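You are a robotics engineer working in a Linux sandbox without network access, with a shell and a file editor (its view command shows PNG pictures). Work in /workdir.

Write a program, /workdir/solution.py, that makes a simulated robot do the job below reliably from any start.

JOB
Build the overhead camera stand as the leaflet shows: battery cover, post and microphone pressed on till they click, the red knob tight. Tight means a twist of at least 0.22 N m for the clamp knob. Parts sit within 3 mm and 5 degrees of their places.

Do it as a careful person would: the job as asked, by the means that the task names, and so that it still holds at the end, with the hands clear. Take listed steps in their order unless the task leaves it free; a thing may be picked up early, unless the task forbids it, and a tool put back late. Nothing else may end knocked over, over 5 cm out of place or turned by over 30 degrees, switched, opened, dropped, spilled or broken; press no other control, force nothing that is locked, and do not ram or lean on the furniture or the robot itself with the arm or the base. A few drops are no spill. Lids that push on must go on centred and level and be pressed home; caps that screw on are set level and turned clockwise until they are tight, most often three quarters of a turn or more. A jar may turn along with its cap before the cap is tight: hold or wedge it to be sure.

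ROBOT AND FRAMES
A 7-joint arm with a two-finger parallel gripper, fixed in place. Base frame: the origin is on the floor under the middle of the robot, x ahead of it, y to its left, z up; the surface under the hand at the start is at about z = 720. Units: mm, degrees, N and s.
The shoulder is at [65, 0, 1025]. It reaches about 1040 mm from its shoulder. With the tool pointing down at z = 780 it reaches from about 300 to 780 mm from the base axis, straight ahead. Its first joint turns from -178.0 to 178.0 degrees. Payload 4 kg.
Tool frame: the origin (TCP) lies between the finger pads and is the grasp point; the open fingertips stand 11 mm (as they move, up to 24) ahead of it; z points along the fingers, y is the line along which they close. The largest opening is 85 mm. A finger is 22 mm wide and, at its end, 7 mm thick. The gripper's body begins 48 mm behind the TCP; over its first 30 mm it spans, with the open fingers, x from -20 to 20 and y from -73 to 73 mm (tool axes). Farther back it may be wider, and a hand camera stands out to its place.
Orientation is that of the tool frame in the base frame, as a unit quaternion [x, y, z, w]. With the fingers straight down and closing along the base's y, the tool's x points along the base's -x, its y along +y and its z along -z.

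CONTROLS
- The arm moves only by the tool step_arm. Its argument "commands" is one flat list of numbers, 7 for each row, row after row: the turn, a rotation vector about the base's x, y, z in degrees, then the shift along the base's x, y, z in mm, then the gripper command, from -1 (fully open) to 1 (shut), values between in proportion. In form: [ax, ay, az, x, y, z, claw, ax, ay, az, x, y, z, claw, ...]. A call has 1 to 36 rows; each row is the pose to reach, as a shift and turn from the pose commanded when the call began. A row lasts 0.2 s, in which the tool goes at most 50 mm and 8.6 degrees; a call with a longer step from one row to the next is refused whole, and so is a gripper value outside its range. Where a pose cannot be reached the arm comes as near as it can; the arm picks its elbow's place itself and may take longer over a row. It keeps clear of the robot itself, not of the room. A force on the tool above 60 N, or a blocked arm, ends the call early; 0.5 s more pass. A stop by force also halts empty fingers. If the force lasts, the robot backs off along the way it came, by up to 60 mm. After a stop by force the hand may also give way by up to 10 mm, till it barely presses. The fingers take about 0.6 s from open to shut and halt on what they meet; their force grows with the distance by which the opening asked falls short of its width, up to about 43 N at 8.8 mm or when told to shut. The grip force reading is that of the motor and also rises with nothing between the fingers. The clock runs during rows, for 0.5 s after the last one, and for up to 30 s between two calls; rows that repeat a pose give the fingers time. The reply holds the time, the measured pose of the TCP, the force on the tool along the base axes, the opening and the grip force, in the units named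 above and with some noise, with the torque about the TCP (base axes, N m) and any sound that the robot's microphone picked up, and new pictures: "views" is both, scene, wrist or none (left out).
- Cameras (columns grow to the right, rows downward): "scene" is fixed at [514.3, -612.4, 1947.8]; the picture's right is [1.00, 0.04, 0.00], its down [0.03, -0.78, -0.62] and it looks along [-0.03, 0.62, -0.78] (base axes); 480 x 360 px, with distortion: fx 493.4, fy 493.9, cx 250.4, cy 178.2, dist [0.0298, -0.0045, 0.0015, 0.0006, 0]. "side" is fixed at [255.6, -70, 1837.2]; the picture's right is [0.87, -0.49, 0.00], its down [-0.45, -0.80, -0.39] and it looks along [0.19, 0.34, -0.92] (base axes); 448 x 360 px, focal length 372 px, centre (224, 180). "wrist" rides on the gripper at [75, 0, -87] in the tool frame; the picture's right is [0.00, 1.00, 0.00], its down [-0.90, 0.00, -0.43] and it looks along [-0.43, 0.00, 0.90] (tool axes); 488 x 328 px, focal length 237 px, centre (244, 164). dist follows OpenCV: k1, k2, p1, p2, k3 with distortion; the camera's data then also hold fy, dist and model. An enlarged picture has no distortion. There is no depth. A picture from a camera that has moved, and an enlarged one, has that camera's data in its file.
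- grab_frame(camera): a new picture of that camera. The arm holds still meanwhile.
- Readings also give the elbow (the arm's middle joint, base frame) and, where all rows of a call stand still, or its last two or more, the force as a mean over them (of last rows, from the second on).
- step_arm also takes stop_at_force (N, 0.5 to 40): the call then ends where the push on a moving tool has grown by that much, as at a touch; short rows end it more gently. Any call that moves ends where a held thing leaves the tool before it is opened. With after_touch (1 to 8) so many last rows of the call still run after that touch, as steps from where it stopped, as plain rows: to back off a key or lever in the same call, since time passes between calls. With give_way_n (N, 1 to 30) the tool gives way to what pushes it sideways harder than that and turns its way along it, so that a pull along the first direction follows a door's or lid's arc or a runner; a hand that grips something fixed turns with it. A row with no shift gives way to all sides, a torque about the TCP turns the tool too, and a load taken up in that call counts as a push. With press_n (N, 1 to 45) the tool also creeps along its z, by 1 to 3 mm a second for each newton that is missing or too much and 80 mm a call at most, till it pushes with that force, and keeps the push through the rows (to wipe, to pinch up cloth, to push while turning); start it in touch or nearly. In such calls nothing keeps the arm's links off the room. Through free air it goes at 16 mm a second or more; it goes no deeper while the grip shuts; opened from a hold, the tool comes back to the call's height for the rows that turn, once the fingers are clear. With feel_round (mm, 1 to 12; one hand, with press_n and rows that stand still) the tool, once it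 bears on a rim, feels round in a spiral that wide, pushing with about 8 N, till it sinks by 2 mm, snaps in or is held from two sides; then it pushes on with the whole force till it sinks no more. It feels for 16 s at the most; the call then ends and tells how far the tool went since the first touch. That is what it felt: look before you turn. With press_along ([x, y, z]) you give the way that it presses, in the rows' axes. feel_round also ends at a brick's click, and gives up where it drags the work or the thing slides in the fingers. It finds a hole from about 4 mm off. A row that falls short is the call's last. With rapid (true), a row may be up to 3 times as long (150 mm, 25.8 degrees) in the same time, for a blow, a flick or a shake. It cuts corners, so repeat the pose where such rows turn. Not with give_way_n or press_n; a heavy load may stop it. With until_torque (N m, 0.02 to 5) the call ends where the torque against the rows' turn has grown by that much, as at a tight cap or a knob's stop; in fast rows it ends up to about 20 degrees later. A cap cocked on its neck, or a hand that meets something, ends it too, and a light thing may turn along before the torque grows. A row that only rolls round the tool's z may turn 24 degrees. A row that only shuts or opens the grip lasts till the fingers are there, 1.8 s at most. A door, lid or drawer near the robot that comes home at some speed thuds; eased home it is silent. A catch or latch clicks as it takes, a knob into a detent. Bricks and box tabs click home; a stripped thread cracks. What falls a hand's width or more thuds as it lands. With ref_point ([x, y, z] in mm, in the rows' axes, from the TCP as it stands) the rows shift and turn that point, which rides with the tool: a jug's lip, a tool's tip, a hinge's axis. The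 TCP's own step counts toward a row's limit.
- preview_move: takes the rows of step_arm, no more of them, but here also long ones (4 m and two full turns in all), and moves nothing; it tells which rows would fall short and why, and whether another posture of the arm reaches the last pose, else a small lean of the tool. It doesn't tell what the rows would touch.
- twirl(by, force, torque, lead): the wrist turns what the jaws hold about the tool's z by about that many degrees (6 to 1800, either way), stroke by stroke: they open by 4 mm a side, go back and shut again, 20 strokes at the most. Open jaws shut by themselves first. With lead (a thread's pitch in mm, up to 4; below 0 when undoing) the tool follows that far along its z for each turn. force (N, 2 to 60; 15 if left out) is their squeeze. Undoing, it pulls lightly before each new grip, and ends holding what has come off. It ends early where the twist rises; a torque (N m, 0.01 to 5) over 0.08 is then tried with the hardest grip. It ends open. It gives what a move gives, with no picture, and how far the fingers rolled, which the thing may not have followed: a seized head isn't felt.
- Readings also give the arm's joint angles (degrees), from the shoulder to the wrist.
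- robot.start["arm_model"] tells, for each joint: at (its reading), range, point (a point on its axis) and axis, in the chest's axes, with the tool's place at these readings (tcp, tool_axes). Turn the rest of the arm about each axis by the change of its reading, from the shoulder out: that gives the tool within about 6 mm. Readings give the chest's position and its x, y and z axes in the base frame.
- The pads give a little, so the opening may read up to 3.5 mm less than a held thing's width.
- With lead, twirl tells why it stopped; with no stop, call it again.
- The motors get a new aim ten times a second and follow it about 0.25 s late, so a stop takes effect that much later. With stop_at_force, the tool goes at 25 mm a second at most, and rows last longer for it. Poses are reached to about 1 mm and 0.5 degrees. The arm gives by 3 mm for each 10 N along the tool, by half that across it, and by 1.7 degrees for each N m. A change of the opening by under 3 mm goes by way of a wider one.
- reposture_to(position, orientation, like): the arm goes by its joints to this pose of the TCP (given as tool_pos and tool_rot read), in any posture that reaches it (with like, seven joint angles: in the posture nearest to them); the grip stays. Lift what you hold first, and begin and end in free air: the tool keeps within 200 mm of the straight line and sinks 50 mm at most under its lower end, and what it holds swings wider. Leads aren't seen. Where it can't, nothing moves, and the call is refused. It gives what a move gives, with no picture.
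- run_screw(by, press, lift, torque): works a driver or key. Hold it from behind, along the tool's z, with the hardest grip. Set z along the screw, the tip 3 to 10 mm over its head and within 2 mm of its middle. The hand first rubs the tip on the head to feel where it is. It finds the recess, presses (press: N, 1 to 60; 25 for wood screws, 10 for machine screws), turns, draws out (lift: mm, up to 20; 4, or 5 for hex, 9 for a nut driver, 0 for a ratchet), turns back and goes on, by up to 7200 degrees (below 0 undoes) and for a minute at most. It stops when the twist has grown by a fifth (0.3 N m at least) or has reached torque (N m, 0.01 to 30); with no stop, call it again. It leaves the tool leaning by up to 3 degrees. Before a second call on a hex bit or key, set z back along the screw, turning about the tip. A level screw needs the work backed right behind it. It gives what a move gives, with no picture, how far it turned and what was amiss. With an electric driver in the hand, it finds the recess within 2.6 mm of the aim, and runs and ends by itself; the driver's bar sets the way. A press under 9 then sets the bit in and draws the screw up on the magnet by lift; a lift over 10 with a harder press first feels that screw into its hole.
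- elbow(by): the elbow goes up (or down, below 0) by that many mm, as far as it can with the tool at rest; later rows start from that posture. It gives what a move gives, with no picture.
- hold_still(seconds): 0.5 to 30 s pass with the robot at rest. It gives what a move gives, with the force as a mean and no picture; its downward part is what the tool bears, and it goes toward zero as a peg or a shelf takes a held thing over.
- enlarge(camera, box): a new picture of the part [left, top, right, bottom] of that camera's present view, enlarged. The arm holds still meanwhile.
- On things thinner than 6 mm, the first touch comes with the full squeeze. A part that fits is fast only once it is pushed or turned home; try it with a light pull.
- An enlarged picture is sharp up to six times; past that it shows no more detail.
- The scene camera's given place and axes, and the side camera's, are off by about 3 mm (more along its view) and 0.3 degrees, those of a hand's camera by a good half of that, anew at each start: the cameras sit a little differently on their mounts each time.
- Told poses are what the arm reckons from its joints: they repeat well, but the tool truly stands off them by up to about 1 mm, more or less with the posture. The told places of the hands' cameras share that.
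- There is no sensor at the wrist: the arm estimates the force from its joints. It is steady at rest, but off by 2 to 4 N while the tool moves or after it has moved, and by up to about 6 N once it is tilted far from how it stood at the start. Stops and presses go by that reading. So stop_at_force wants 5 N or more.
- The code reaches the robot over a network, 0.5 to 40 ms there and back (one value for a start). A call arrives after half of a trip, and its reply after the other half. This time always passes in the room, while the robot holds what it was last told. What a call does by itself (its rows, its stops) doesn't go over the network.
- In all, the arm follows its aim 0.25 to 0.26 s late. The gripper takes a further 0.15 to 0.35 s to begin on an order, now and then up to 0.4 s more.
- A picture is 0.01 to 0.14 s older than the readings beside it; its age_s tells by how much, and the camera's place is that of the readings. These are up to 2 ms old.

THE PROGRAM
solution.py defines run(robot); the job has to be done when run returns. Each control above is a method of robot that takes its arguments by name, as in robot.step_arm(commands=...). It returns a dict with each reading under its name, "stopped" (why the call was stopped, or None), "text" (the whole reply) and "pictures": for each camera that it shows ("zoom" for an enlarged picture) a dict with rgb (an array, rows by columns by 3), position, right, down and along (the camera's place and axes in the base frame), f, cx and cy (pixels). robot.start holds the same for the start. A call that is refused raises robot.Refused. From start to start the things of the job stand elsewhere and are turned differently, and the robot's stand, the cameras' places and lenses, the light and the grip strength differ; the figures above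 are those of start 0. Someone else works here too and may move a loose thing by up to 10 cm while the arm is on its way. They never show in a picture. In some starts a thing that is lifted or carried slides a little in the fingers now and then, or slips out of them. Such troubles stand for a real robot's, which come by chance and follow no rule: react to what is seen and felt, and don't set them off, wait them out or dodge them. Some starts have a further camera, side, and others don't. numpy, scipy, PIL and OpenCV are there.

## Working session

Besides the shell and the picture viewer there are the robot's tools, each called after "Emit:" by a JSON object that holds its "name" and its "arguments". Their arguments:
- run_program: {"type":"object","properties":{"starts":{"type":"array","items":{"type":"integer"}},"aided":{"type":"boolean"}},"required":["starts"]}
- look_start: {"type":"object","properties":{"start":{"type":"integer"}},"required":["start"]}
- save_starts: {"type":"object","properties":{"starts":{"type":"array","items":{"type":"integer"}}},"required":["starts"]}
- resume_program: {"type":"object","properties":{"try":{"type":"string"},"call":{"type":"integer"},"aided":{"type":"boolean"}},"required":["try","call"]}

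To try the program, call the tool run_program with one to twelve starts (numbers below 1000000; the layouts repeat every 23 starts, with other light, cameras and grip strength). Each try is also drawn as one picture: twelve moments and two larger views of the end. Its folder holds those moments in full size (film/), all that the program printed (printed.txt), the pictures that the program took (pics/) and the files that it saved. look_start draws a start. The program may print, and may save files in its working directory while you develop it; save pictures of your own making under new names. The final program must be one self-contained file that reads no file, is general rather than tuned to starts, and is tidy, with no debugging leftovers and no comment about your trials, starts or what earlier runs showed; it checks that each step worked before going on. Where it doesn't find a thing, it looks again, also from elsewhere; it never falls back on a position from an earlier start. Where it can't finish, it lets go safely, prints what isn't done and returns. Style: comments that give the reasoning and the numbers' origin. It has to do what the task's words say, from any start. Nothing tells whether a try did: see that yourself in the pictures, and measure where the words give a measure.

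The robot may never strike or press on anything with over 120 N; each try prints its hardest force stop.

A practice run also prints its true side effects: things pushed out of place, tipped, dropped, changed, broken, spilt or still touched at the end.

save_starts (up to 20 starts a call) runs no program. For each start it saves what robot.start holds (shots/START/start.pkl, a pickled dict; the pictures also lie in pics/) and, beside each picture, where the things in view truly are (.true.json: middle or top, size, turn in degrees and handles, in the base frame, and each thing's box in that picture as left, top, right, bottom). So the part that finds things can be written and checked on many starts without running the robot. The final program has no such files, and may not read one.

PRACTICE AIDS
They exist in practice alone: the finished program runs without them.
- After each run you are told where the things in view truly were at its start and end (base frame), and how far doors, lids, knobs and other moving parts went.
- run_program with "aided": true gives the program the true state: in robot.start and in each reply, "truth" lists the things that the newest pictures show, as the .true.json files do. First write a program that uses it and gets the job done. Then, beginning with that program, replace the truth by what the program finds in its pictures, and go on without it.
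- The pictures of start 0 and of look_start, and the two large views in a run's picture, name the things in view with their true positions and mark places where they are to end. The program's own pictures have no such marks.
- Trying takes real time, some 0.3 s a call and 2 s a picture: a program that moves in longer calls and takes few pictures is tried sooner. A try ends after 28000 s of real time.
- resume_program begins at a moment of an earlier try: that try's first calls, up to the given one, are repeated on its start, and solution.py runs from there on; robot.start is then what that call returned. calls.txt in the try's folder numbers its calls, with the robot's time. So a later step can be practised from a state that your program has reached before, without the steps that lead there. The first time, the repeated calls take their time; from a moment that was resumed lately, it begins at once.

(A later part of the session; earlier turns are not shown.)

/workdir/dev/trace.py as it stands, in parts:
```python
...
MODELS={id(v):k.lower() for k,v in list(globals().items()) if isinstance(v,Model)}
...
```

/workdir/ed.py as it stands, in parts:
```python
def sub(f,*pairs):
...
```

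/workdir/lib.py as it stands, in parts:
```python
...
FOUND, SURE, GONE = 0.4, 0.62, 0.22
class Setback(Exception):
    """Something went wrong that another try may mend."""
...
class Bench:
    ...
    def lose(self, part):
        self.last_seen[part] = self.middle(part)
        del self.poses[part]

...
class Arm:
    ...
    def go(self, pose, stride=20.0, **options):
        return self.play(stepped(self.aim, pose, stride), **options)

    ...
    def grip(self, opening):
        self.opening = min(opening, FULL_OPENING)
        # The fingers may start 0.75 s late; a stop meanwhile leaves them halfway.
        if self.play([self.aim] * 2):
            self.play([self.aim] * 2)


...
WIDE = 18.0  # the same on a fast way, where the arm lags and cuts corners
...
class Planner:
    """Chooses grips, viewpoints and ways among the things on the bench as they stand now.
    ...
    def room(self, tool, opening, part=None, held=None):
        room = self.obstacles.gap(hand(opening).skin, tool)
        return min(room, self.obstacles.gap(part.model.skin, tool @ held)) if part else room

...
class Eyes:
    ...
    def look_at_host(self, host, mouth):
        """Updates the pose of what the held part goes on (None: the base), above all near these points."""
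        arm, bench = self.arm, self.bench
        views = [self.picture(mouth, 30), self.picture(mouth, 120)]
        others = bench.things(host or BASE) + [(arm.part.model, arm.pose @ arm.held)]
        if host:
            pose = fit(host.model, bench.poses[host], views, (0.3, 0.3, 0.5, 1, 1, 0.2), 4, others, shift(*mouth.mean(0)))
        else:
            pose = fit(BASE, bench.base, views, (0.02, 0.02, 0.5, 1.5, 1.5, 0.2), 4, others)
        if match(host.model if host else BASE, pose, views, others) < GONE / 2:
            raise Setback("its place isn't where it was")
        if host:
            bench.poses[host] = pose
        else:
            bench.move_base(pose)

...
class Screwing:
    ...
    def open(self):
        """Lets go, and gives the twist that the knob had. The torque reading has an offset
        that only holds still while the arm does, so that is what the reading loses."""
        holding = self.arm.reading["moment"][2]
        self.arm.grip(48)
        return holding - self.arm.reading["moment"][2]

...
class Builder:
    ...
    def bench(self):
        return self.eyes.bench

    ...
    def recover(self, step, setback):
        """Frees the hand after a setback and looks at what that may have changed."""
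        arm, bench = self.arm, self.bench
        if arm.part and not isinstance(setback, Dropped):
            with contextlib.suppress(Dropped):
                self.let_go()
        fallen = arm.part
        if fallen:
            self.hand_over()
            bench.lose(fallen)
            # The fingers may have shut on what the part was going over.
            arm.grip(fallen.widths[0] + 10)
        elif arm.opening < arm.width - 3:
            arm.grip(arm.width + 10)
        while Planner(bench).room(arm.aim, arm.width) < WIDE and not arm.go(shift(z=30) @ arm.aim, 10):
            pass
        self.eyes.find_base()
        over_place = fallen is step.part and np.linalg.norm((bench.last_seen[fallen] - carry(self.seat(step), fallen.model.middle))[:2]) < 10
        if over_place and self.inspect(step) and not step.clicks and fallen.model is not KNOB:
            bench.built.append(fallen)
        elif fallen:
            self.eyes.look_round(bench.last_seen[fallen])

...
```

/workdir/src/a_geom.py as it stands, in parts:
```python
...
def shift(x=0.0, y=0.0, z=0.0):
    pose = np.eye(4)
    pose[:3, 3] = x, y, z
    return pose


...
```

```bash
cd /workdir && cat src/d_bench.py src/f_plan.py
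```

```text
# ------------------------------------------------------- what stands where

BOARD_TOP = 732.0  # the task's table height and the board's thickness
# Parts that are there match by 0.45 to 0.9; look-alikes by a third at the most.
FOUND, SURE, GONE = 0.4, 0.62, 0.22


class Setback(Exception):
    """Something went wrong that another try may mend."""


class Dropped(Setback):
    """The held part has left the fingers."""


def find_workplace(views):
    """The board's rough pose in some views from afar, or None."""
    floor = grid((-900, 1000), (-1000, 1000), 10) + BOARD_TOP * UP
    wood = sum(v.sample(v.colour("wood"), floor) * v.sees(floor.reshape(-1, 3)).reshape(floor.shape[:2])
               for v in views)
    wood = cv2.GaussianBlur(wood, (0, 0), 14)
    tries = []
    for _ in range(2):  # a door or floor may be wooden too
        seed = floor.reshape(-1, 3)[wood.argmax()]
        wood[np.linalg.norm(floor - seed, axis=2) < 350] = 0
        offsets = grid((-300, 300), (-120, 120), 20).reshape(-1, 3)
        tries += [scan(WORKPLACE, shift(*seed) @ turn(z=yaw), carry(turn(z=yaw), offsets), views, 10)
                  for yaw in range(0, 360, 3)]
    score, pose = max(tries, key=lambda t: t[0])
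    # Edges and colours each count up to 1; the real thing makes about 1.5.
    return fit(WORKPLACE, pose, views[:1], (0.01, 0.01, 2, 15, 15, 0.1), 20) if score > 0.9 else None


def find_leaflet(views, board):
    """The leaflet's rough pose, or None. It stands behind the board, facing it."""
    tries = []
    for x, yaw in itertools.product((-200, 0, 200), range(-45, 46, 3)):
        offsets = grid((-100, 100), (-160, 160), 10).reshape(-1, 3) @ board[:3, :3].T
        tries.append(scan(LEAFLET, board @ shift(x, 310, -12) @ turn(z=yaw) @ LEAFLET_LEAN, offsets, views, 7))
    score, pose = max(tries, key=lambda t: t[0])
    return fit(LEAFLET, pose, views, (0.01, 0.01, 2, 10, 10, 0.1), 15) if score > 0.7 else None


def flipped(model, pose):
    return pose @ shift(*model.middle) @ turn(y=180) @ shift(*-model.middle)


def tidied(part, pose):
    """The same pose, told with a reversible part's z up and a round part's y level."""
    if part.reversible and pose[2, 2] < -0.1:
        pose = flipped(part.model, pose)
    return pose if part.sides else pose @ turn(z=heading(pose[2, :2]) + 180)


class Bench:
    """The poses of the board, the base, the leaflet and the parts, as last seen."""

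    def __init__(self, board, leaflet):
        self.board, self.base, self.leaflet = board, board @ BASE_ON_BOARD, leaflet
        self.poses = {}  # of the parts that are neither held nor missing
        self.built = []
        self.last_seen = {}  # where each missing part was
        self.snags = []  # tool poses that something unseen kept the hand from reaching

    def things(self, without=None):
        fixed = [(BOARD, self.board), (BASE, self.base), (LEAFLET, self.leaflet),
                 (LEAFLET_FOOT, self.leaflet @ inverse(LEAFLET_LEAN))]
        return ([thing for thing in fixed if thing[0] is not without]
                + [(part.model, pose) for part, pose in self.poses.items() if part is not without])

    def loose(self):
        return [part for part in self.poses if part not in self.built]

    def middle(self, part):
        return carry(self.poses[part], part.model.middle)

    def lose(self, part):
        self.last_seen[part] = self.middle(part)
        del self.poses[part]

    def move_base(self, pose):
        """The base stands loose on the board, and takes along what is built on it."""
        change, self.base = pose @ inverse(self.base), pose
        for part in self.built:
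            self.poses[part] = change @ self.poses[part]

    def level(self, points):
        """The height of the table, the board, its peg's foot or the base's plate under the points."""
        height = np.full(points.shape[:-1], self.board[2, 3] - 12)
        for plate, pose in ((BOARD.solids[0], self.board), (BOARD.solids[3], self.board), (BASE.solids[0], self.base)):
            over = (np.abs(carry(inverse(pose), points) - plate.middle) < plate.half)[..., :2].all(-1)
            height[over] = pose[2, 3] + plate.middle[2] + plate.half[2]
        return height

    def grey(self, views):
        """The colour of the table round the board."""
        rim = carry(self.board, spaced(oblong(420, 170, -12), 10)[0])
        return np.median(np.vstack([v.sample(v.rgb, rim[None])[0][v.sees(rim)] for v in views]), 0)

    def seeds(self, part, views, count=7):
        """Spots where the views agree on the part's colours and nothing known stands."""
        if part in HOLDERS:
            yield carry(self.board, HOLDERS[part])
        cells = grid((-750, 750), (-200, 450), 6)
        off_board = np.linalg.norm(np.maximum(np.abs(cells) - BOARD.solids[0].half, 0), axis=2)
        cells = carry(self.board, cells)
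        level = self.level(cells)
        on_board = np.abs(level - self.board[2, 3]) < 9
        # 12 mm up lies inside every part but the flattest, whether it stands or lies.
        cells[..., 2] = level + min(12.0, part.model.size[2])
        flat = cells.reshape(-1, 3)
        total, seen = np.zeros(len(flat)), np.zeros(len(flat))
        others = self.things(part)
        for view in views:
            shown = np.full(view.rgb.shape[:2], 1.0, np.float32)
            for model, pose in view.screens + others:
                dots = carry(pose, model.skin.dots)
                ahead = (dots - view.eye) @ view.pose[:3, 2] > 10
                for index in set(model.skin.owners[ahead]) - ({0} if model in (BOARD, BASE) else set()):
                    outline = cv2.convexHull(view.pixels(dots[ahead & (model.skin.owners == index)]).astype(np.int32))
                    cv2.fillConvexPoly(shown, outline, 0)
            shown[[0, -1]] = shown[:, [0, -1]] = 0
            if "busy" in part.colours:
                shown = cv2.erode(shown, np.ones((17, 17)))
            weight = view.sample(shown, cells).ravel()
            fits = view.sample(np.max([view.colour(c) for c in part.colours], 0), cells)
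            if "busy" in part.colours:
                fits = np.where(on_board, (fits + 1 - view.sample(view.colour("wood"), cells)) / 1.5, fits)
            total += weight * fits.ravel()
            seen += weight
        presence = (total / (seen + 0.7)).reshape(cells.shape[:2])
        # The base, and the floor beyond the table, are dark and busy by themselves: they come last.
        if part.colours[0] in ("dark", "busy"):
            presence *= np.where(level > self.base[2, 3] + 10, 0.4, np.interp(off_board, (100, 300), (1, 0.4)))
        presence = cv2.GaussianBlur(presence, (0, 0), 1.2).ravel()
        for _ in range(count):
            if presence.max() < 0.1:
                return
            spot = flat[presence.argmax()]
            presence[np.linalg.norm(flat - spot, axis=1) < 35] = 0
            yield spot

    def rested(self, model, pose):
        """The pose lowered or raised till the model bears on what is under it."""
        corners = np.vstack([carry(pose, model.corners), pose[:3, 3]])
        return shift(z=(self.level(corners) - corners[:, 2]).max()) @ pose

    def guesses(self, part, seed, views):
        """The best-looking rough poses in which the part could rest over the seed."""
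        model, found = part.model, []
        # Over an edge it may rest on either level.
        by_edge = np.ptp(self.level(seed + circle(25, 0))) > 0
        for rest, either in itertools.product(part.rests, (np.min, np.max) if by_edge else (np.max,)):
            corners = carry(rest, model.corners - model.middle)
            low, high = corners.min(0), corners.max(0)
            erect = abs(rest[2, 2]) > 0.999
            period = 360 if not erect else 360 / part.sides if part.sides else 0
            # Steps of yaw that move the outline by 5 mm at the most.
            steps = int(np.ceil(np.radians(period) * np.hypot(*high[:2]) / 5)) or 1
            around = grid((low[0] - 4, high[0] + 4), (low[1] - 4, high[1] + 4), 3).reshape(-1, 3)
            tries = []
            for yaw in np.arange(steps) * period / steps:
                offsets = carry(turn(z=yaw), around)
                offsets[:, 2] = either(self.level(seed + offsets[:, None] + oblong(8, 8, 0)), axis=1) - self.level(seed)
                pose = shift(*seed[:2], self.level(seed) - low[2]) @ turn(z=yaw) @ rest @ shift(*-model.middle)
                tries.append((*scan(model, pose, offsets, views, 1.6), yaw))
            best = max(tries, key=lambda t: t[0])
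            # End for end often looks nearly as good, so that is tried as well.
            rivals = [t for t in tries if abs(wrapped(t[2] - best[2], period or 1)) > period / 3]
            found += [best] + sorted(rivals, key=lambda t: -t[0])[:1]
        found.sort(key=lambda t: -t[0])
        return [t[1] for t in found[:6] if t[0] > 0.75 * found[0][0]]

    def refined(self, part, pose, views):
        """Fits the part freely, as it may lean on an edge; if that leaves it as good
        as flat in one of its rests, it is fitted again as resting. Gives score and pose."""
        model, others = part.model, self.things(part)
        pose = fit(model, pose, views, (7, 7, 5, 3, 3, 4), 7, others)
        pose = tidied(part, fit(model, pose, views, (4, 4, 3, 2, 2, 2), 3, others))
        # Any stray line would match a model of which only a sliver shows.
        if not any(view.shows(model, pose, others) > 0.45 for view in views):
            return 0.0, pose
        score = match(model, pose, views, others)
        if model.plain:
            twin = tidied(part, fit(model, flipped(model, pose), views, (4, 4, 3, 2, 2, 2), 4, others))
            score, pose = max((score, pose), (match(model, twin, views, others), twin), key=lambda t: t[0])
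        upward = pose[2, :3]
        nearest = min((turn(z=spin)[:3, :3] @ rest[2, :3] for rest in part.rests for spin in part.spins()),
                      key=lambda v: angle(v, upward))
        middle = carry(pose, model.middle)
        flat = self.rested(model, nudged(pose, middle, swing(pose[:3, :3] @ nearest, UP)))
        if angle(nearest, upward) < 12 and abs(carry(flat, model.middle)[2] - middle[2]) < 5:
            flat = fit(model, flat, views, (0.05, 0.05, 3, 2, 2, 0.1), 3, others)
            flat_score = match(model, flat, views, others)
            if flat_score > 0.9 * score or angle(nearest, upward) < 2:
                return max(score, flat_score), flat
        # Nothing floats, and nothing sinks into the bench.
        room = Bulk(others + [(TABLE, self.board)]).distances(carry(pose, model.skin.dots)).min()
        return score * (0.9 if abs(room) < 3.5 else 0.65), pose

    def search(self, part, views):
        """The best (score, pose) of the part in the views."""
        best = 0.0, None
        for seed in self.seeds(part, views):
            ring = seed + oblong(15, 15, 10)
            useful = [v for v in views if v.sees(ring).mean() > 0.7]
            # The views that have the spot nearest their middle show the most of a large part.
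            useful = sorted(useful, key=lambda v: np.abs(v.pixels(seed) / v.limit - 0.5).max())[:4]
            for guess in self.guesses(part, seed, useful[:3]) if useful else ():
                best = max(best, self.refined(part, guess, useful), key=lambda t: t[0])
            if best[0] > SURE:
                break
        return best

    def review(self, views):
        """Checks the loose parts that the views should show, and looks in
        them for the missing ones. Gives those finds that are doubtful."""
        doubtful = []
        for part in self.loose():
            pose, others = self.poses[part], self.things(part)
            useful = [view for view in views if view.shows(part.model, pose, others) > 0.7]
            if useful:
                seen = fit(part.model, pose, useful, (1, 1, 2, 2, 2, 1), 4, others)
                if match(part.model, seen, useful, others) < GONE:
                    self.lose(part)
        for part in PARTS.values():
            if part not in self.poses:
                score, pose = self.search(part, views)
                if score > GONE / 2:
                    self.poses[part] = pose
                    if score < (FOUND + SURE) / 2 or sum(view.shows(part.model, pose) > 0.8 for view in views) < 2:
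                        doubtful.append(part)
        return doubtful


# ---------------------------------------------------------- grips and ways

NARROW = 3.0  # the least room left beside a thing: twice the error of a fitted pose and a move together
WIDE = 18.0  # the same on a fast way, where the arm lags and cuts corners


class Grip:
    """A way to hold a part. The pads close across it at a height on its axis, with
    the tips `depth` past that point; the hand is turned by `spin` about the part's
    z and comes in `pitch` degrees off it."""

    def __init__(self, part, spin, pitch, height, depth):
        self.width = part.widths[-1 if spin % 180 else 0]
        self.tool = turn(z=spin) @ shift(z=height) @ turn(y=pitch) @ shift(z=fingertips(self.width) - depth) @ DOWNWARD
        self.standoff = depth + (22 if pitch == 0 and height == part.top else 50)
        self.opening = self.lift = None  # set once the surroundings are checked


class Planner:
    """Chooses grips, viewpoints and ways among the things on the bench as they stand now.
    `spare` scales the margins: a grip is chosen with the full ones, so that it
    still works with smaller ones once the part sits a little otherwise in the hand."""

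    def __init__(self, bench, without=None, spare=1.0):
        self.bench, self.things, self.spare = bench, bench.things(without), spare
        # The heights of table, board and base are known well, so the fingertips may come within 1 mm.
        sunk = shift(z=1 - NARROW)
        self.obstacles = Bulk([(model, sunk @ pose if model in (TABLE, BOARD, BASE) else pose)
                               for model, pose in self.things + [(TABLE, bench.board)]])

    def room(self, tool, opening, part=None, held=None):
        room = self.obstacles.gap(hand(opening).skin, tool)
        return min(room, self.obstacles.gap(part.model.skin, tool @ held)) if part else room

    def clear(self, a, b, opening):
        """Can the empty hand go straight from a to b?"""
        count = int(np.linalg.norm((b - a)[:3, 3]) / 12) + 2
        return (in_reach(a, self.spare) and in_reach(b, self.spare)
                and all(self.room(pose, opening) >= self.spare * NARROW for pose in straight(a, b, np.linspace(0, 1, count))))

    def route(self, start, goal, opening, part=None, held=None):
        """Rows from start to goal: direct, else over the lowest free height, from which a slip does least harm."""
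        def raised(pose, height):
            pose = shift(z=max(height - pose[2, 3], 0)) @ pose
            while posture(pose)[0] > 724:
                pose = shift(*5 * unit(SHOULDER[:2] - pose[:2, 3] + WRIST_TO_TOOL * pose[:2, 2])) @ pose
            return pose

        def free(pose):
            # Next to its ends the way can't be wider than it is there.
            needed = min(room - 1 + 0.2 * (np.linalg.norm((pose - end)[:2, 3]) + np.linalg.norm(turn_between(pose, end)))
                         for end, room in ends)
            return in_reach(pose, 0) and self.room(pose, opening, part, held) >= min(needed, WIDE)

        ends = [(end, min(self.room(end, opening, part, held), NARROW + 1)) for end in (start, goal)]
        for height in [0, *np.arange(min(start[2, 3], goal[2, 3]) + 30, 1250, 30)]:
            corners = [start, raised(start, height), raised(goal, height), goal]
            legs = [(a, b) for a, b in zip(corners, corners[1:]) if not np.allclose(a, b)] or [(start, goal)]
            if all(free(pose) for a, b in legs for pose in stepped(a, b, 15, swung)):
                # Each corner is asked for twice, so that the lagging arm gets there before it turns off.
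                return [pose for a, b in legs for pose in stepped(a, b, 35 if part else 45, swung) + [b]]
        raise Setback("there is no free way for the hand")

    def viewpoint(self, start, eye, points, distance, earlier, yaws, along):
        """A tool pose from which the hand camera (at `eye` in the tool frame) sees the
        points, from another side than the earlier views, and if it can along that line."""
        target = (points.min(0) + points.max(0)) / 2
        half_angle = np.degrees(np.arctan(np.linalg.norm(points - target, axis=1).max() / distance))
        # From 9 degrees outside the tool's z to 32 degrees inside, the picture is free of the fingers.
        sight = turn(y=-np.clip(30 - half_angle, 11, 22))[:3, 2]
        outward, options = turn(z=heading(target - SHOULDER)), []
        for lean, yaw, tip, farther in itertools.product((0, 15, 30, 45), yaws, (0, 10), (1, 1.3)):
            tool = outward @ turn(y=-lean) @ turn(z=yaw) @ turn(y=tip) @ DOWNWARD
            tool[:3, 3] = target - tool[:3, :3] @ (eye + farther * distance * sight)
            if in_reach(tool) and posture(tool)[2] > 20:
                ray = tool[:3, :3] @ sight
                apart = min([angle(ray, target - v.eye) for v in earlier] + [45])
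                # Seen from straight above, brass and copper only mirror the lamps.
                slant = min(angle(ray, -UP), 28)
                worth = apart / 40 + slant / 80 + 4 * min(abs(ray @ along), 0.6)
                options.append((effort(start, tool) / 40 + lean / 100 + farther - worth, tool))
        best, screens = (np.inf, None), Bulk(self.things)
        for cost, tool in sorted(options, key=lambda o: o[0]):
            if cost < best[0] and self.room(tool, FULL_OPENING) >= WIDE:
                hidden = screens.hides(points + 3 * UP, carry(tool, eye)).any(0).mean()
                best = min(best, (cost + 2 * hidden, tool), key=lambda o: o[0])
        return best[1]

    def can_pick(self, part, pose, grip):
        """Is there room for the grip? If so, sets how wide to open for it and which way to lift."""
        tool = pose @ grip.tool
        if not in_reach(tool) or self.room(tool, grip.width) < NARROW or any(effort(tool, s, 4) < 3 for s in self.bench.snags):
            return False
        openings = (min(grip.width + play, FULL_OPENING) for play in (24, 14, 8))
        grip.opening = next((o for o in openings if self.clear(tool, tool @ shift(z=-grip.standoff), o)), None)
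        if grip.opening is None:
            return False

        def part_room(lift):
            return self.obstacles.gap(part.model.skin, shift(*lift) @ pose)

        # Out of a cup or off a pin only straight up will do; from under an overhang, only aslant.
        if part_room(np.zeros(3)) < -1:
            lifts = [height * UP for height in range(35, 180, 20) if part_room(height * UP) > 8][:1]
        else:
            lifts = [35 * UP] + [carry(turn(z=yaw), (far, 0, 15)) for far in (40, 90) for yaw in range(0, 360, 45)]
            lifts = (lift for lift in lifts if all(part_room(k * lift / 4) > 1.5 * k - 1 for k in (4, 3, 2, 1)))
        grip.lift = next((lift for lift in lifts if self.clear(tool, shift(*lift) @ tool, grip.width)), None)
        return grip.lift is not None

    def can_fit(self, step, home, width):
        """Has the hand room to take the part home, to open by 6 mm a side, and to leave?"""
        return self.clear(shift(z=4) @ home, shift(z=max(step.entries[0], step.part.depth) + 26) @ home, width + 12)

    def fitting_spin(self, step, seat, held, width):
        """Which of its look-alike turns the part is best fitted in, or None if the hand has no room."""
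        options = []
        for spin in step.part.spins():
            home = seat @ turn(z=spin) @ inverse(held)
            room = min(self.room(shift(z=4) @ home, width + 12), 10)
            options.append((abs(posture(home)[3] - step.roll) / 60 - room, spin, home))
        return next((spin for _, spin, home in sorted(options, key=lambda o: o[0]) if self.can_fit(step, home, width)), None)

    def from_above(self, tips, opening, spins):
        """The roomiest tool pose that points down with the fingertips at the origin of `tips`."""
        tools = [tips @ shift(z=fingertips(opening)) @ turn(z=spin) @ DOWNWARD for spin in spins]
        return max(tools, key=lambda t: 100 * in_reach(t) + min(self.room(shift(z=20) @ t, opening), 15) - abs(posture(t)[3]) / 60)

    def fitting_grip(self, step, seat):
        """A grip from the part's top with which it can be both picked up and fitted, or None."""
        part, options = step.part, []
        pose = self.bench.poses[part]
        for spin, share in itertools.product(sorted({*part.spins(), 180}), (1, 0.75, 0.45)):
            grip = Grip(part, spin, 0, part.top, share * part.depth)
            tool = pose @ grip.tool
            if angle(tool[:3, 2], -UP) < 65 and in_reach(tool):
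                room = min(self.room(shift(z=12) @ tool, grip.width + 24), 12)
                options.append((abs(posture(tool)[3]) / 40 - room - 40 * share, grip))
        return next((grip for _, grip in sorted(options, key=lambda o: o[0]) if self.can_pick(part, pose, grip)
                     and self.fitting_spin(step, seat, inverse(grip.tool), grip.width) is not None), None)

    def free_spots(self, part, near):
        """Some flat spots with room all round, where an upright hand can take the part again."""
        bench = self.bench
        radius = np.hypot(*part.model.size[:2]) / 2
        spots = carry(bench.board, grid((-500, 500), (-120, 120), 20).reshape(-1, 3))
        spots[:, 2] = bench.level(spots)
        flat = np.ptp(bench.level(spots[:, None] + circle(min(radius, 35) + 15, 0)), axis=1) < 1
        dots = np.vstack([carry(pose, model.skin.dots[model.skin.owners >= (model is BOARD)]) for model, pose in self.things]
                         + [snag[:3, 3] for snag in bench.snags])
        room = cKDTree(dots[:, :2]).query(spots[:, :2])[0] - min(radius, 35)
        # The table's edges aren't known, so the board is preferred.
        cost = np.linalg.norm(spots - near, axis=1) + 6 * np.maximum(70 - room, 0) + 120 * (spots[:, 2] < bench.board[2, 3] - 6)
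        chosen = []
        for spot in spots[np.argsort(cost)][(flat & (room > 15))[np.argsort(cost)]]:
            if 300 < np.hypot(*(spot - SHOULDER)[:2]) < 640 and all(np.linalg.norm(spot - c) > 60 for c in chosen):
                chosen.append(spot)
        return chosen[:10]

    def placing(self, part, held, width, tilt, spots, start):
        """The tool pose that sets the held part on one of the spots, tilted
        by that much about the line between the pads. None if there is none."""
        model, axis = part.model, unit(held[1, :3] * (1, 1, 0))
        attitudes = []
        for sign in (1, -1) if tilt else (1,):
            pose = turn(*sign * tilt * axis) @ shift(*-model.middle)
            tool = shift(z=-carry(pose, model.corners)[:, 2].min()) @ pose @ inverse(held)
            lowest = carry(tool, hand(width).skin.dots)[:, 2].min()
            if angle(tool[:3, 2], -UP) < 80 - 8 * self.spare and lowest > 1 + (self.spare - 1) * NARROW:
                attitudes.append(tool)
        for spot in spots if attitudes else ():
            tools = [shift(*spot) @ turn(z=yaw) @ tool for tool in attitudes for yaw in range(0, 360, 15)]
            # The hand leans most freely sideways, so a part that is to be stood up later should lie that way.
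            outward = unit((spot - SHOULDER) * (1, 1, 0))
            tools = [tool for tool in tools if in_reach(tool, self.spare)]
            tools.sort(key=lambda t: effort(start, t) + max(40 - posture(t)[2], 0) + 60 * abs((t @ held)[:3, 2] @ outward)
                       + 100 * (not in_reach(t)))
            for tool in tools:
                if (self.obstacles.gap(model.skin, shift(z=7) @ tool @ held) > 5 + self.spare * NARROW
                        and self.clear(tool, shift(z=30) @ tool, width)
                        and self.clear(tool, tool @ shift(z=-60), min(width + 16, FULL_OPENING))):
                    return tool
        return None

    def righting(self, part):
        """A grip, and a tilt at which to set the part down with it: upright if one
        move can do that, else halfway, so that a second move can."""
        model, pose = part.model, self.bench.poses[part]
        spots = self.free_spots(part, self.bench.middle(part))
        # The knob and the lamp fall onto their stems from 75 degrees; the others lie still on their sides.
        halfway = 75 if model in (KNOB, LAMP) else 90
        spins = range(0, 360, 180 // len(part.widths)) if part.sides else part.spins()
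        heights = np.linspace(*part.waist, int(np.ptp(part.waist) / 12) + 2)
        options = []
        for spin, pitch in itertools.product(spins, range(-150, 151, 10)):
            tool = pose @ Grip(part, spin, pitch, heights.mean(), 10).tool
            slant = angle(tool[:3, 2], -UP)
            for tilt in (0, halfway) if slant < 72 and in_reach(tool, 0) else ():
                # Small leans at both ends, level pads, and a deep hold near the middle are safest.
                cost = (slant / 45) ** 2 + ((abs(pitch) - tilt) / 45) ** 2 + 5 * abs(tool[2, 1]) + 20 * (tilt > 0)
                options += [(cost + abs(height - heights.mean()) / 40 + 8 / depth, tilt, spin, pitch, height, depth)
                            for height in heights for depth in (20, 14, 10, 7, 4, 2) if abs(abs(pitch) - tilt) < 72]
        for _, tilt, *shape in sorted(options):
            grip = Grip(part, *shape)
            if (model.bulk.gap(hand(grip.width + 8).skin, grip.tool) > 2 and self.can_pick(part, pose, grip)
                    and self.placing(part, inverse(grip.tool), grip.width, tilt, spots, pose @ grip.tool) is not None):
                return grip, tilt
        return None, None
```

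```bash
cd /workdir && cat ed.py build.py dev/trace.py dev/l.sh dev/s.sh dev/c.sh; ls; ls -d runs/* 2>/dev/null | tail -20
```

```text
def sub(f,*pairs):
    import glob
    p=glob.glob('/workdir/src/%s_*.py'%f)[0] if len(f)==1 else f; s=open(p).read()
    for a,b in zip(pairs[::2],pairs[1::2]):
        if isinstance(a,tuple):
            i=s.index(a[0]); j=s.index(a[1],i+1) if a[1] else len(s); s=s[:i]+b+s[j:]
        else:
            assert s.count(a)==1,(s.count(a),a)
            s=s.replace(a,b)
    open(p,'w').write(s)
import glob,sys
src=''.join(open(f).read() for f in sorted(glob.glob('/workdir/src/[a-z]_*.py')))
open('/workdir/lib.py','w').write(src)
if len(sys.argv)>1:
    extra=''.join(open(f).read() for f in sys.argv[1:] if f!='final')
    open('/workdir/solution.py','w').write(src.rstrip()+'\n'+('\n\n'+extra if extra else ''))
import pickle, time, traceback
np.set_printoptions(suppress=True)
NAME={'green battery':'battery','battery cover':'cover','stand post':'post','spacer sleeve':'sleeve','camera boom':'boom','wide washer':'washer','clamp knob':'knob','brass counterweight':'weight','spot lamp':'lamp','small camera':'camera','pencil microphone':'mic','foam windscreen':'foam','camera stand base':'base'}
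class Tap:
    def __init__(s,robot):
        s.r=robot; s.start=robot.start; s.Refused=robot.Refused; s.f=open('log.txt','w'); s.n=0; s.shots=[]; s.last=robot.start; s.stack=[]; s.truth={}; s.states={}; s.b=None; s.fits=[]
    def log(s,*a):
        print(*a,file=s.f); s.f.flush()
    def __getattr__(s,name):
        def call(**kw):
            r=getattr(s.r,name)(**kw); s.n+=1
            k={a:b for a,b in kw.items() if a!='commands'}
            if 'tool_pos' in r:
                s.last=r
                extra={a:b for a,b in r.items() if a=='heard' or 'reach' in a}
                s.log('    .',s.n,name[:4],len(kw.get('commands',[]))//7,*k.values(),'t',r['t'],r['tool_pos'],'F',r['wrist_force'],'Mz',r['moment'][2],*(['yaw %.1f'%heading(Rotation.from_quat(r['tool_rot']).as_matrix()[:,0])] if 'tighten' in s.stack else []),'w',r['width'],r['finger_force'],'j',[int(j) for j in r['joint angles']],(r['stopped'] or '')[:60],extra or '')
            for p in r.get('pictures',{}).values():
                q=dict(p,tag='/'.join(s.stack),n=s.n,cam=kw.get('camera'),tool_pos=s.last['tool_pos'],tool_R=Rotation.from_quat(s.last['tool_rot']).as_matrix(),width=s.last['width'],truth=r.get('truth'))
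                q['png']=cv2.imencode('.png',q.pop('rgb'))[1]; s.shots.append(q); p['n']=s.n
            by={}
            for t in r.get('truth') or []:
                if t['name'] in NAME: by.setdefault(NAME[t['name']],[]).append(t)
            s.truth.update(by)
            return r
        return call
    def err(s,name,model,pose):
        ts=s.truth.get(name.split()[-1])
        if not ts or pose is None: return ''
        c=carry(pose,model.middle); t=min(ts,key=lambda t:np.linalg.norm(c-t['centre']))
        return 'ERR %s tilt %.1f/%s yaw %.1f/%s'%(np.round(c-t['centre'],1),angle(pose[:3,2],UP),t['tilt'],heading(pose[:3,0]),t['yaw'])
    def save(s): pickle.dump(dict(shots=s.shots,states=s.states,fits=s.fits),open('trace.pkl','wb'))
TAP=None
def short(x):
    if isinstance(x,Part): return x.name
    if isinstance(x,Step): return x.part.name
    if isinstance(x,Grip): return 'grip(pitch %.0f tcp %s open %s lift %s)'%(angle(x.tool[:3,2],-UP),np.round(x.tool[:3,3]),x.opening,None if x.lift is None else np.round(x.lift))
    if isinstance(x,np.ndarray): return '%s/%.0f'%(np.round(x[:3,3],1),angle(x[:3,2],UP)) if x.shape==(4,4) else str(np.round(x)) if x.size<4 else ''
    if isinstance(x,tuple): return ' '.join(map(short,x))
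    if isinstance(x,(float,np.floating)): return '%.2f'%x
    return '' if isinstance(x,list) else str(x)
def state():
    b=TAP.b; e=b.eyes; B=e.bench; a=b.arm
    return dict(board=B.board,base=B.base,leaflet=B.leaflet,poses={p.name:q for p,q in B.poses.items()},built=[p.name for p in B.built],mount=e.mount,error=e.mount_error,grey=e.grey,aim=a.aim,opening=a.opening,part=a.part and a.part.name,held=a.held)
def traced(cls,name,after=None):
    f=getattr(cls,name)
    def g(self,*a,**k):
        pad=' '*len(TAP.stack); t0=time.process_time()
        if TAP.b.bench: TAP.states[TAP.n,name]=state()
        if cls is Builder: TAP.log(pad+'>',name,short(a),'@',TAP.n)
        TAP.stack.append(name+(':'+short(a[0]) if a and isinstance(a[0],(Part,Step)) else ''))
        try: r=f(self,*a,**k)
        except Setback as e: TAP.log(pad+'!',name,'SETBACK',e); raise
        finally: TAP.stack.pop()
        TAP.log(pad+'<',name,short(a[:1]),'=',short(r),'cpu %.0f'%(time.process_time()-t0),after(self,a,r) if after else '')
        return r
    setattr(cls,name,g)
def all_err(self,a,r):
    B=TAP.b.bench
    return ''.join('\n      %s %s'%(p.name,short(B.poses[p])+' '+TAP.err(p.name,p.model,B.poses[p]) if p in B.poses else 'MISSING') for p in PARTS.values() if p not in B.built)
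MODELS={id(v):k.lower() for k,v in list(globals().items()) if isinstance(v,Model)}
_match=match
def match(model,pose,views,others=()):
    r=_match(model,pose,views,others); n=MODELS[id(model)]
    TAP.fits.append((TAP.n,'/'.join(TAP.stack),n,pose,[v.n for v in views],r))
    if (TAP.stack or [''])[-1].split(':')[0] not in ('search','survey','look_round'): TAP.log('       match',n,'%.2f'%r,TAP.err(n,model,pose))
    return r
_vi=View.__init__
def vi(self,picture,*a): _vi(self,picture,*a); self.n=picture.get('n')
View.__init__=vi
_bi=Builder.__init__
def bi(self,robot): _bi(self,robot); TAP.b=self
Builder.__init__=bi
traced(Bench,'search',lambda s,a,r:TAP.err(a[0].name,a[0].model,r[1]))
traced(Eyes,'find_bench',lambda s,a,r:short((s.bench.board,s.bench.leaflet)))
traced(Eyes,'calibrate',lambda s,a,r:'mount %s %s'%(np.round(s.mount_error[:3,3],2),np.round(turn_between(np.eye(4),s.mount_error),2)))
traced(Eyes,'survey',lambda s,a,r:short((s.bench.board,s.bench.leaflet))+all_err(s,a,r)); traced(Eyes,'look_round'); traced(Eyes,'look_closely')
traced(Eyes,'look_at_held',lambda s,a,r:'held %s %s'%(np.round(s.arm.held[:3,3],1),np.round(np.degrees(s.arm.held[:2,2]),1)))
for n in ('fitting_grip','righting'): traced(Planner,n)
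def host_err(s,a,r):
    h=a[0].host
    return TAP.err(h.name,h.model,s.bench.poses[h]) if h else TAP.err('base',BASE,s.bench.base)
for n,f in list(vars(Builder).items()):
    if callable(f) and n not in ('__init__','seat','landing','missing','boom_line','hand_over','build','complete','secure','sits','release'): traced(Builder,n,host_err if n=='take_aim' else None)
traced(Screwing,'open'); traced(Screwing,'tighten',lambda s,a,r:'turned %.0f'%s.turned); traced(Eyes,'find_base',lambda s,a,r:TAP.err('base',BASE,s.bench.base)); traced(Eyes,'look_at_host')
_run=run
def run(robot):
    global TAP
    TAP=Tap(robot)
    try: _run(TAP)
    except Exception: TAP.log(traceback.format_exc()); print(traceback.format_exc()[-400:])
    finally: TAP.save()
#!/bin/bash
# usage: l.sh run from to  (call numbers) ; compact log
awk -v a=$2 -v b=$3 '/^    \. /{n=$2} n>=a&&n<=b' /workdir/runs/$1/log.txt | sed -e 's/, /,/g; s/  */ /g; s/\[ /[/g; s/ \]/]/g; s/stopped in row/STOP/; s/the force on the tool changed by.*as/force/; s/out of reach,approached as far as the arm can/OOR/' | cut -c1-${4:-230}
#!/bin/bash
# usage: s.sh run part [maxlines] : story of one part without the moves
awk -v p="> do $2" 'index($0,"> do ")==1{on=index($0,p)==1} on' /workdir/runs/$1/log.txt | awk '!/^    \. / || /stopped|heard|reach/' | grep -v "^ *< \(pick\|release\|fetch\|let_go\|set_down\|do\)\|^ *> \(fetch\|release\|let_go\)\|! \(fetch\|do\)${M:-\|match}" | sed 's/ j \[[^]]*\]//; s/, /,/g; s/  */ /g; s/ Mz [-0-9.]*//; s/\[ /[/g; s/ cpu [0-9]//; s/= None//; s/out of reach,approached as far as the arm can/OOR/' | cut -c1-150 | head -${3:-60}
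#!/bin/bash
# compact filter
sed 's/ j \[[^]]*\]//; s/, /,/g; s/  */ /g; s/\[ /[/g; s/ cpu [0-9]*//; s/= None//; s/out of reach,approached as far as the arm can/OOR/; s/stopped in row/STOP/; s/the force on the tool changed.*/force/; s/ step / /' | cut -c1-${1:-140}
bak
build.py
data.py
dev
dims.py
ed.py
lib.py
lst.py
meas.py
mont.py
pics
probe_lib.py
runs
shots
sl.py
solution.py
src
start0
t.py
t2.py
t3.py
t4.py
t5.py
t6.py
t7.py
tmp
tr.py
v.py
runs/013_start7
runs/014_start7
runs/016_start2
runs/016_start3
runs/016_start7
runs/017_start3
runs/018_start0
runs/018_start1
runs/018_start2
runs/018_start3
runs/018_start4
runs/018_start7
runs/019_start1
runs/019_start10
runs/019_start11
runs/019_start27
runs/020_start1
runs/020_start10
runs/020_start12
runs/020_start27
```

```bash
cd /workdir && cat > tmp/q.py <<'EOF'
from ed import sub
sub('g', "pose, views, others) < GONE / 2:\n            raise Setback(\"its place", "pose, views, others) < FOUND:\n            raise Setback(\"its place")
sub('h', """            bench.lose(fallen)
            # The fingers may have shut on what the part was going over.
            arm.grip(fallen.widths[0] + 10)
        elif arm.opening < arm.width - 3:
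            arm.grip(arm.width + 10)
        while Planner(bench).room(arm.aim, arm.width) < WIDE and not arm.go(shift(z=30) @ arm.aim, 10):
            pass
""", """            bench.lose(fallen)
        if arm.opening < arm.width - 3:  # the fingers may have shut on what the part was going over
            arm.grip(arm.width + 12)
        for _ in range(6):
            if Planner(bench).room(arm.aim, arm.width) >= WIDE or arm.go(shift(z=30) @ arm.aim, 10):
                break
""")
sub('dev/trace.py', "n=MODELS[id(model)]", "n=MODELS.get(id(model),'foam')")
EOF
python3 -c "exec(open('tmp/q.py').read())" && python3 build.py dev/trace.py && python3 -c "import solution" && cat src/b_models.py
```

```text
# ------------------------------------------------------------------ models
# Sizes are measured from enlarged pictures of the parts. Each part's origin is
# under its middle (the boom's: under its square hole), with z up as it is built in.

BOARD = Model([box(390, 150, (-12, 0), "wood", 2), box((-207.6, -172.4), (52.4, 87.6), (0, 28), "wood"),
               rod(13.6, (0, 14), "wood", -350, 70),
               rod(12, (0, 8), "wood", 190, -70), rod(3.7, (8, 16), "wood", 190, -70)],
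              above=[oblong(10.7, 10.7, 28, -190, 70)], coarsest=20)
TABLE = Model([box(2000, 2000, (-60, -12))], coarsest=500)  # in the board's frame

BASE = Model([box(130, 80, (0, 12), "dark", 3),
              box((-47, -13), (18, 52), (12, 40), "dark", 1),
              box((27, 93), (-67.5, -32.5), (12, 30), "dark"),
              rod(13.6, (12, 28), "dark", -95, -50)],
             above=[oblong(35.2, 35.2, 12.4, 88, 35), oblong(10.7, 10.7, 39.8, -30, 35),
                    oblong(33, 17.5, 30, 60, -50), circle(13.6, 30, 44.5, -50), circle(13.6, 30, 75.5, -50),
                    circle(13.6, 28, -95, -50), circle(10.8, 28, -95, -50)])

BATTERY = Model([lathe([(12, 0), (12.9, 1), (12.9, 36)], "green"),
                 lathe([(12.9, 36), (12.9, 47.7), (12, 48.7)], "copper"), rod(3.3, (48.7, 50))],
                above=[circle(12, 48.7)])
COVER = Model([box(36.5, 21.1, (0, 56), "blue", 0.6)],
              above=[oblong(36.3, 20.9, 56)], below=[oblong(34, 18.5, 0)], plain=[oblong(34, 18.5, 56)])
POST = Model([box(10, 10, (0, 26), None, 1), box(16, 16, (26, 34), None, 1), box(10, 10, (34, 147.5), None, 1),
              lathe([(4, 147.5), (4, 162), (3, 163)])],
             above=[oblong(8.6, 8.6, 147.5), oblong(15.4, 15.4, 34)], below=[oblong(9.4, 9.4, 0), oblong(15.4, 15.4, 26)])
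SLEEVE = Model([box(15.5, 15.5, (0, 92), "orange", 0.8)],
               above=[oblong(10.8, 10.8, 92)], below=[oblong(10.8, 10.8, 0)])
BOOM = Model([box(17.5, 17.5, (0, 22), "dark", 0.8), box((17.5, 150), 25, (0, 10), "dark", 0.5),
              box((-84, -17.5), 14, (0, 10), "dark", 0.5), box((93, 150), (22, 25), (10, 16), "dark"),
              box((93, 150), (-25, -22), (10, 16), "dark"), lathe([(4, 10), (4, 36.5), (2.5, 38)], None, -68)],
             above=[oblong(11, 11, 22), circle(13.8, 10, 57), circle(16, 10, 118)],
             below=[oblong(11, 11, 0), circle(13.8, 0, 57), circle(16, 0, 118)])
WASHER = Model([rod(16, (0, 3))], above=[circle(4.5, 3)], below=[circle(4.5, 0)])
KNOB = Model([rod(11, (0, 12), "red"), lathe([(16.8, 12), (18.3, 13.5), (18.3, 24), (16.3, 26)], "red")],
             below=[circle(4.5, 0)])
WEIGHT = Model([lathe([(19, 0), (20, 1), (20, 21), (19, 22)], "brass")],
               above=[circle(5.8, 22), circle(19, 22)], below=[circle(5.8, 0), circle(19, 0)])
LAMP = Model([lathe([(11.8, 0), (13, 1.2), (13, 12)], "white"), lathe([(19, 12), (19, 28), (16, 32)], "yellow")],
             above=[circle(5, 32), circle(16, 32)])
CAMERA = Model([lathe([(13.5, 0), (15, 1.5), (15, 16)], "dark"), box(29, 21, (16, 44), "white", 3),
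                box(23, 16, (44, 44.3), "black")])
MIC = Model([lathe([(8, 0), (9, 1), (9, 55)], "black"), lathe([(9, 55), (9, 73), (7, 75)])],
            above=[circle(7, 75)])
FOAM = Model([lathe([(14, 0), (17, 3), (17, 28), (16, 33), (13, 37.5), (7, 40)], "purple")],
             below=[circle(10, 0)], plain=[circle(10, 40)])
# An A3 sheet with five by three framed pictures, leaning back by 27 degrees from its lower edge.
LEAFLET = Model([box(210, (0, 297), (-4, 0), "busy")], coarsest=15,
                above=[oblong(x, y, 0, y=142.5) for x, y in ((41, 133.5), (122, 133.5), (203, 133.5), (203, 44.5))])
LEAFLET_LEAN = turn(x=63)
LEAFLET_FOOT = Model([box(210, (0, 193), (0, 2))], coarsest=10)
BASE_ON_BOARD = shift(0, 55)
# Board, base and the base's white pad as they look from afar.
WORKPLACE = Model([box(390, 150, (-12, 0), "wood"), box(130, (-25, 135), (0, 12), "dark"),
                   box((53, 123), (55, 125), (12, 13), "white")])


def squashed(model, width):
    """A soft part's model as it looks between pads that far apart."""
    return Model([Solid(s.corners * (1, width / model.size[1], 1), s.colour, s.is_round) for s in model.solids])


def fingertips(opening):
    """How far the tips stand ahead of the TCP: 11 to 24 mm, as they swing on links 57 mm long."""
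    return min(np.sqrt(57.15 ** 2 - (opening / 2 - 5) ** 2) - 32.2, 24.0)


@functools.lru_cache(None)
def hand(opening):
    """The hand in the tool frame, at an opening in whole millimetres."""
    tip, half = fingertips(opening), opening / 2
    # From the fingertip back: the pad's end, the pad, its two knuckles, the two links.
    finger = ((11, half, half + 7.5, tip, tip - 7), (11, half, half + 14, tip - 7, tip - 38),
              (19.5, half + 2, half + 16, tip - 40, tip - 52), (14, half + 12, half + 33, tip - 40, tip - 62),
              (19.5, half / 2 + 8, half + 10, tip - 52, -50), (14, 30, half / 4 + 63, tip - 62, -95))
    # The palm, the wrist, its cable box, the hand camera and that camera's bracket.
    body = [box(20, 42, (-100, -48)), rod(38, (-135, -100)), rod(46, (-355, -135)), box((-55, -32), 25, (-122, -83)),
            box((64, 98), 15, (-118, -84)), box((35, 75), 45, (-170, -118))]
    return Model([box(wide, (side * inner, side * outer), (near, far))
                  for side in (-1, 1) for wide, inner, outer, near, far in finger] + body, coarsest=14)


@functools.lru_cache(None)
def fingers(opening):
    """What the hand camera sees of the hand: the fingers and the palm."""
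    return Model(hand(opening).solids[:13], coarsest=50)


class Part:
    """A kind of part.

    colours: what to search the bench for.
    sides: how often it repeats in a full turn about z (0: round).
    rests: the turns from upright in which it can lie still on a flat surface.
    widths: across its y and, if it can be gripped that way too, across its x.
    waist: between which heights the pads can take it.
    depth: how far the fingertips reach down over its top to fit it. That is as
        deep as the stand leaves room for when the part is home.
    reversible: it is the same upside down.
    """

    def __init__(self, name, model, colours, sides, rests, widths, waist, depth, reversible=False):
        self.name, self.model, self.colours, self.sides = name, model, colours, sides
        self.rests = [np.eye(4)] + [turn(*r) for r in rests]
        self.widths, self.waist, self.depth, self.reversible = widths, waist, depth, reversible
        self.top = max(s.middle[2] + s.half[2] for s in model.solids if (abs(s.middle) < s.half)[:2].all())

    def spins(self):
        """The turns about z after which it looks the same."""
        return range(0, 360, 360 // self.sides if self.sides else 15)


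LYING, ON_FLANK, ON_HEAD = (0, 90, 0), (90, 0, 0), (0, 180, 0)
PARTS = {p.name: p for p in (
    Part("cover", COVER, ("blue",), 2, [LYING, ON_FLANK, ON_HEAD], (42, 73), (8, 50), 28),
    Part("sleeve", SLEEVE, ("orange",), 4, [LYING], (31, 31), (20, 84), 24, reversible=True),
    Part("foam", FOAM, ("purple",), 0, [LYING, ON_HEAD], (34,), (12, 26), 28),
    Part("knob", KNOB, ("red",), 0, [(0, 61, 0), LYING, ON_HEAD], (38,), (17, 20), 13),
    Part("first battery", BATTERY, ("green", "copper"), 0, [LYING], (26,), (16, 42), 25),
    Part("second battery", BATTERY, ("green", "copper"), 0, [LYING], (26,), (16, 42), 25),
    Part("boom", BOOM, ("dark",), 1, [(0, 174.2, 0)], (35,), (8, 16), 19),
    Part("lamp", LAMP, ("yellow",), 0, [(0, 60, 0), LYING, ON_HEAD], (38,), (17, 23), 17),
    Part("weight", WEIGHT, ("brass",), 0, [LYING], (40,), (9, 14), 16, reversible=True),
    Part("mic", MIC, ("busy",), 0, [LYING], (18,), (25, 65), 32),
    Part("washer", WASHER, ("busy",), 0, [], (32,), (1.5, 1.5), 4, reversible=True),
    Part("camera", CAMERA, ("busy",), 2, [(0, 49, 0), LYING, ON_FLANK, ON_HEAD], (42, 58), (25, 35), 19),
    Part("post", POST, ("busy",), 4, [(0, 93, 0)], (20, 20), (11, 135), 45))}
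# The board has a cup for the microphone and a peg for the washer.
HOLDERS = {PARTS["mic"]: (-350, 70, 14), PARTS["washer"]: (190, -70, 10)}
```

Emit:
{"name": "run_program", "arguments": {"starts": [23,24,2,26,27,5,6,7,8,9,34,12], "aided": true}}

```text
start 23: the simulator could not run this start; take another

start 24: the simulator could not run this start; take another

start 2: the simulator could not run this start; take another

start 26: the simulator could not run this start; take another

start 27: the program ran to its end; ended at 1023 s after 529 calls; force stops 0; side effects: none; picture: runs/021_start27/film.png
truly, at the start (base frame, mm): green battery middle [136.0, 491.0, 745.0], turned -40.0 degrees; green battery middle [421.0, 432.0, 757.0], turned 124.0 degrees; spacer sleeve middle [355.0, 349.0, 778.0], turned -149.0 degrees; camera boom middle [431.0, 128.0, 751.0], turned 129.0 degrees; wide washer middle [558.0, 21.0, 741.0], turned -45.0 degrees; brass counterweight middle [624.0, -105.0, 743.0], turned 68.0 degrees; spot lamp middle [627.0, 33.0, 748.0], turned 56.0 degrees; small camera middle [738.0, -10.0, 754.0], turned -36.0 degrees; foam windscreen middle [766.0, 122.0, 752.0], turned 22.0 degrees; battery cover middle [322.0, 448.0, 760.0], turned 154.0 degrees; stand post middle [275.0, 240.0, 813.0], turned -58.0 degrees; clamp knob middle [786.0, -78.0, 733.0], turned -82.0 degrees; pencil microphone middle [275.0, 501.0, 769.0], turned -45.0 degrees
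truly, at the end (base frame, mm): green battery middle [530.0, 156.0, 769.0], turned -159.0 degrees; green battery middle [508.0, 177.0, 769.0], turned 91.0 degrees; spacer sleeve middle [516.0, 290.0, 826.0], turned -135.0 degrees; camera boom middle [539.0, 267.0, 891.0], turned -46.0 degrees; wide washer middle [516.0, 291.0, 895.0], turned -10.0 degrees; brass counterweight middle [468.0, 339.0, 893.0], turned 124.0 degrees; spot lamp middle [555.0, 250.0, 886.0], turned 30.0 degrees; small camera middle [597.0, 206.0, 888.0], turned -46.0 degrees; foam windscreen middle [409.0, 276.0, 813.0], turned 56.0 degrees; battery cover middle [519.0, 166.0, 772.0], turned 135.0 degrees; stand post middle [516.0, 290.0, 826.0], turned -45.0 degrees; clamp knob middle [516.0, 290.0, 910.0], turned 23.0 degrees; pencil microphone middle [410.0, 276.0, 782.0], turned -29.0 degrees; camera stand base middle [512.0, 244.0, 752.0], turned -45.0 degrees; camera parts board middle [473.0, 205.0, 740.0], turned -45.0 degrees
washer: the fingers didn't close on it
The stand is built.

start 5: the program ran to its end; ended at 1072 s after 592 calls; force stops 0; side effects: none; picture: runs/021_start5/film.png
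truly, at the start (base frame, mm): green battery middle [130.0, 464.0, 757.0], turned 19.0 degrees; green battery middle [42.0, 508.0, 757.0], turned 151.0 degrees; spacer sleeve middle [177.0, 593.0, 778.0], turned -131.0 degrees; camera boom middle [305.0, 315.0, 751.0], turned -45.0 degrees; wide washer middle [452.0, 197.0, 741.0], turned -45.0 degrees; brass counterweight middle [479.0, 69.0, 743.0], turned 105.0 degrees; spot lamp middle [595.0, 115.0, 748.0], turned 179.0 degrees; small camera middle [590.0, 255.0, 754.0], turned -168.0 degrees; foam windscreen middle [736.0, 144.0, 736.0], turned -131.0 degrees; battery cover middle [337.0, 661.0, 755.0], turned 87.0 degrees; stand post middle [88.0, 719.0, 801.0], turned 124.0 degrees; clamp knob middle [699.0, 285.0, 733.0], turned 29.0 degrees; pencil microphone middle [169.0, 678.0, 769.0], turned -45.0 degrees
truly, at the end (base frame, mm): green battery middle [402.0, 354.0, 769.0], turned -8.0 degrees; green battery middle [424.0, 333.0, 769.0], turned 10.0 degrees; spacer sleeve middle [410.0, 466.0, 826.0], turned -137.0 degrees; camera boom middle [433.0, 443.0, 891.0], turned -46.0 degrees; wide washer middle [409.0, 467.0, 895.0], turned -80.0 degrees; brass counterweight middle [362.0, 516.0, 893.0], turned 158.0 degrees; spot lamp middle [449.0, 426.0, 886.0], turned -95.0 degrees; small camera middle [492.0, 383.0, 888.0], turned 135.0 degrees; foam windscreen middle [303.0, 452.0, 813.0], turned 58.0 degrees; battery cover middle [413.0, 343.0, 772.0], turned -45.0 degrees; stand post middle [410.0, 467.0, 826.0], turned 132.0 degrees; clamp knob middle [410.0, 467.0, 910.0], turned 150.0 degrees; pencil microphone middle [303.0, 453.0, 782.0], turned -34.0 degrees; camera parts board middle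 [367.0, 381.0, 740.0], turned -45.0 degrees; camera stand base middle [406.0, 421.0, 752.0], turned -45.0 degrees
truly, parts that move: door lever turns from 0 (shut) to 40 (open) degrees: -0 at the start, -0 to -0 on the way, -0 at the end
first battery: it has slipped out of the fingers
The stand is built.

start 6: the simulator could not run this start; take another

start 7: the simulator could not run this start; take another

start 8: the simulator could not run this start; take another

start 9: the program ran to its end; ended at 2030 s after 1243 calls; force stops 0; side effects: none; picture: runs/021_start9/film.png
truly, at the start (base frame, mm): green battery middle [301.0, 322.0, 757.0], turned -21.0 degrees; green battery middle [296.0, 685.0, 745.0], turned -6.0 degrees; spacer sleeve middle [354.0, 620.0, 778.0], turned 126.0 degrees; camera boom middle [447.0, 245.0, 751.0], turned -45.0 degrees; wide washer middle [593.0, 127.0, 741.0], turned -45.0 degrees; brass counterweight middle [508.0, 82.0, 739.0], turned 16.0 degrees; spot lamp middle [794.0, 6.0, 736.0], turned -26.0 degrees; small camera middle [721.0, 185.0, 754.0], turned -112.0 degrees; foam windscreen middle [884.0, 79.0, 736.0], turned 43.0 degrees; battery cover middle [460.0, 569.0, 760.0], turned -178.0 degrees; stand post middle [351.0, 406.0, 813.0], turned -7.0 degrees; clamp knob middle [597.0, 20.0, 745.0], turned 41.0 degrees; pencil microphone middle [310.0, 607.0, 769.0], turned -45.0 degrees; camera parts board middle [508.0, 310.0, 740.0], turned -45.0 degrees
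truly, at the end (base frame, mm): green battery middle [565.0, 263.0, 769.0], turned -92.0 degrees; green battery middle [544.0, 284.0, 769.0], turned -26.0 degrees; spacer sleeve middle [551.0, 397.0, 826.0], turned 134.0 degrees; camera boom middle [574.0, 373.0, 891.0], turned -46.0 degrees; wide washer middle [551.0, 397.0, 895.0], turned -47.0 degrees; brass counterweight middle [505.0, 446.0, 893.0], turned 87.0 degrees; spot lamp middle [591.0, 357.0, 886.0], turned -55.0 degrees; small camera middle [634.0, 313.0, 888.0], turned 134.0 degrees; foam windscreen middle [446.0, 386.0, 828.0], turned -44.0 degrees; battery cover middle [555.0, 273.0, 772.0], turned 135.0 degrees; stand post middle [551.0, 397.0, 826.0], turned -45.0 degrees; clamp knob middle [551.0, 397.0, 910.0], turned 167.0 degrees; pencil microphone middle [445.0, 382.0, 782.0], turned -30.0 degrees
foam: it doesn't sit in its place
foam: it is nowhere to be seen
foam: it is nowhere to be seen
foam: it is nowhere to be seen
foam: it is nowhere to be seen
foam: it is nowhere to be seen
foam: it is nowhere to be seen
foam: it is nowhere to be seen
Gave up: it is nowhere to be seen
Not done: foam

start 34: the simulator could not run this start; take another

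start 12: the simulator could not run this start; take another
```

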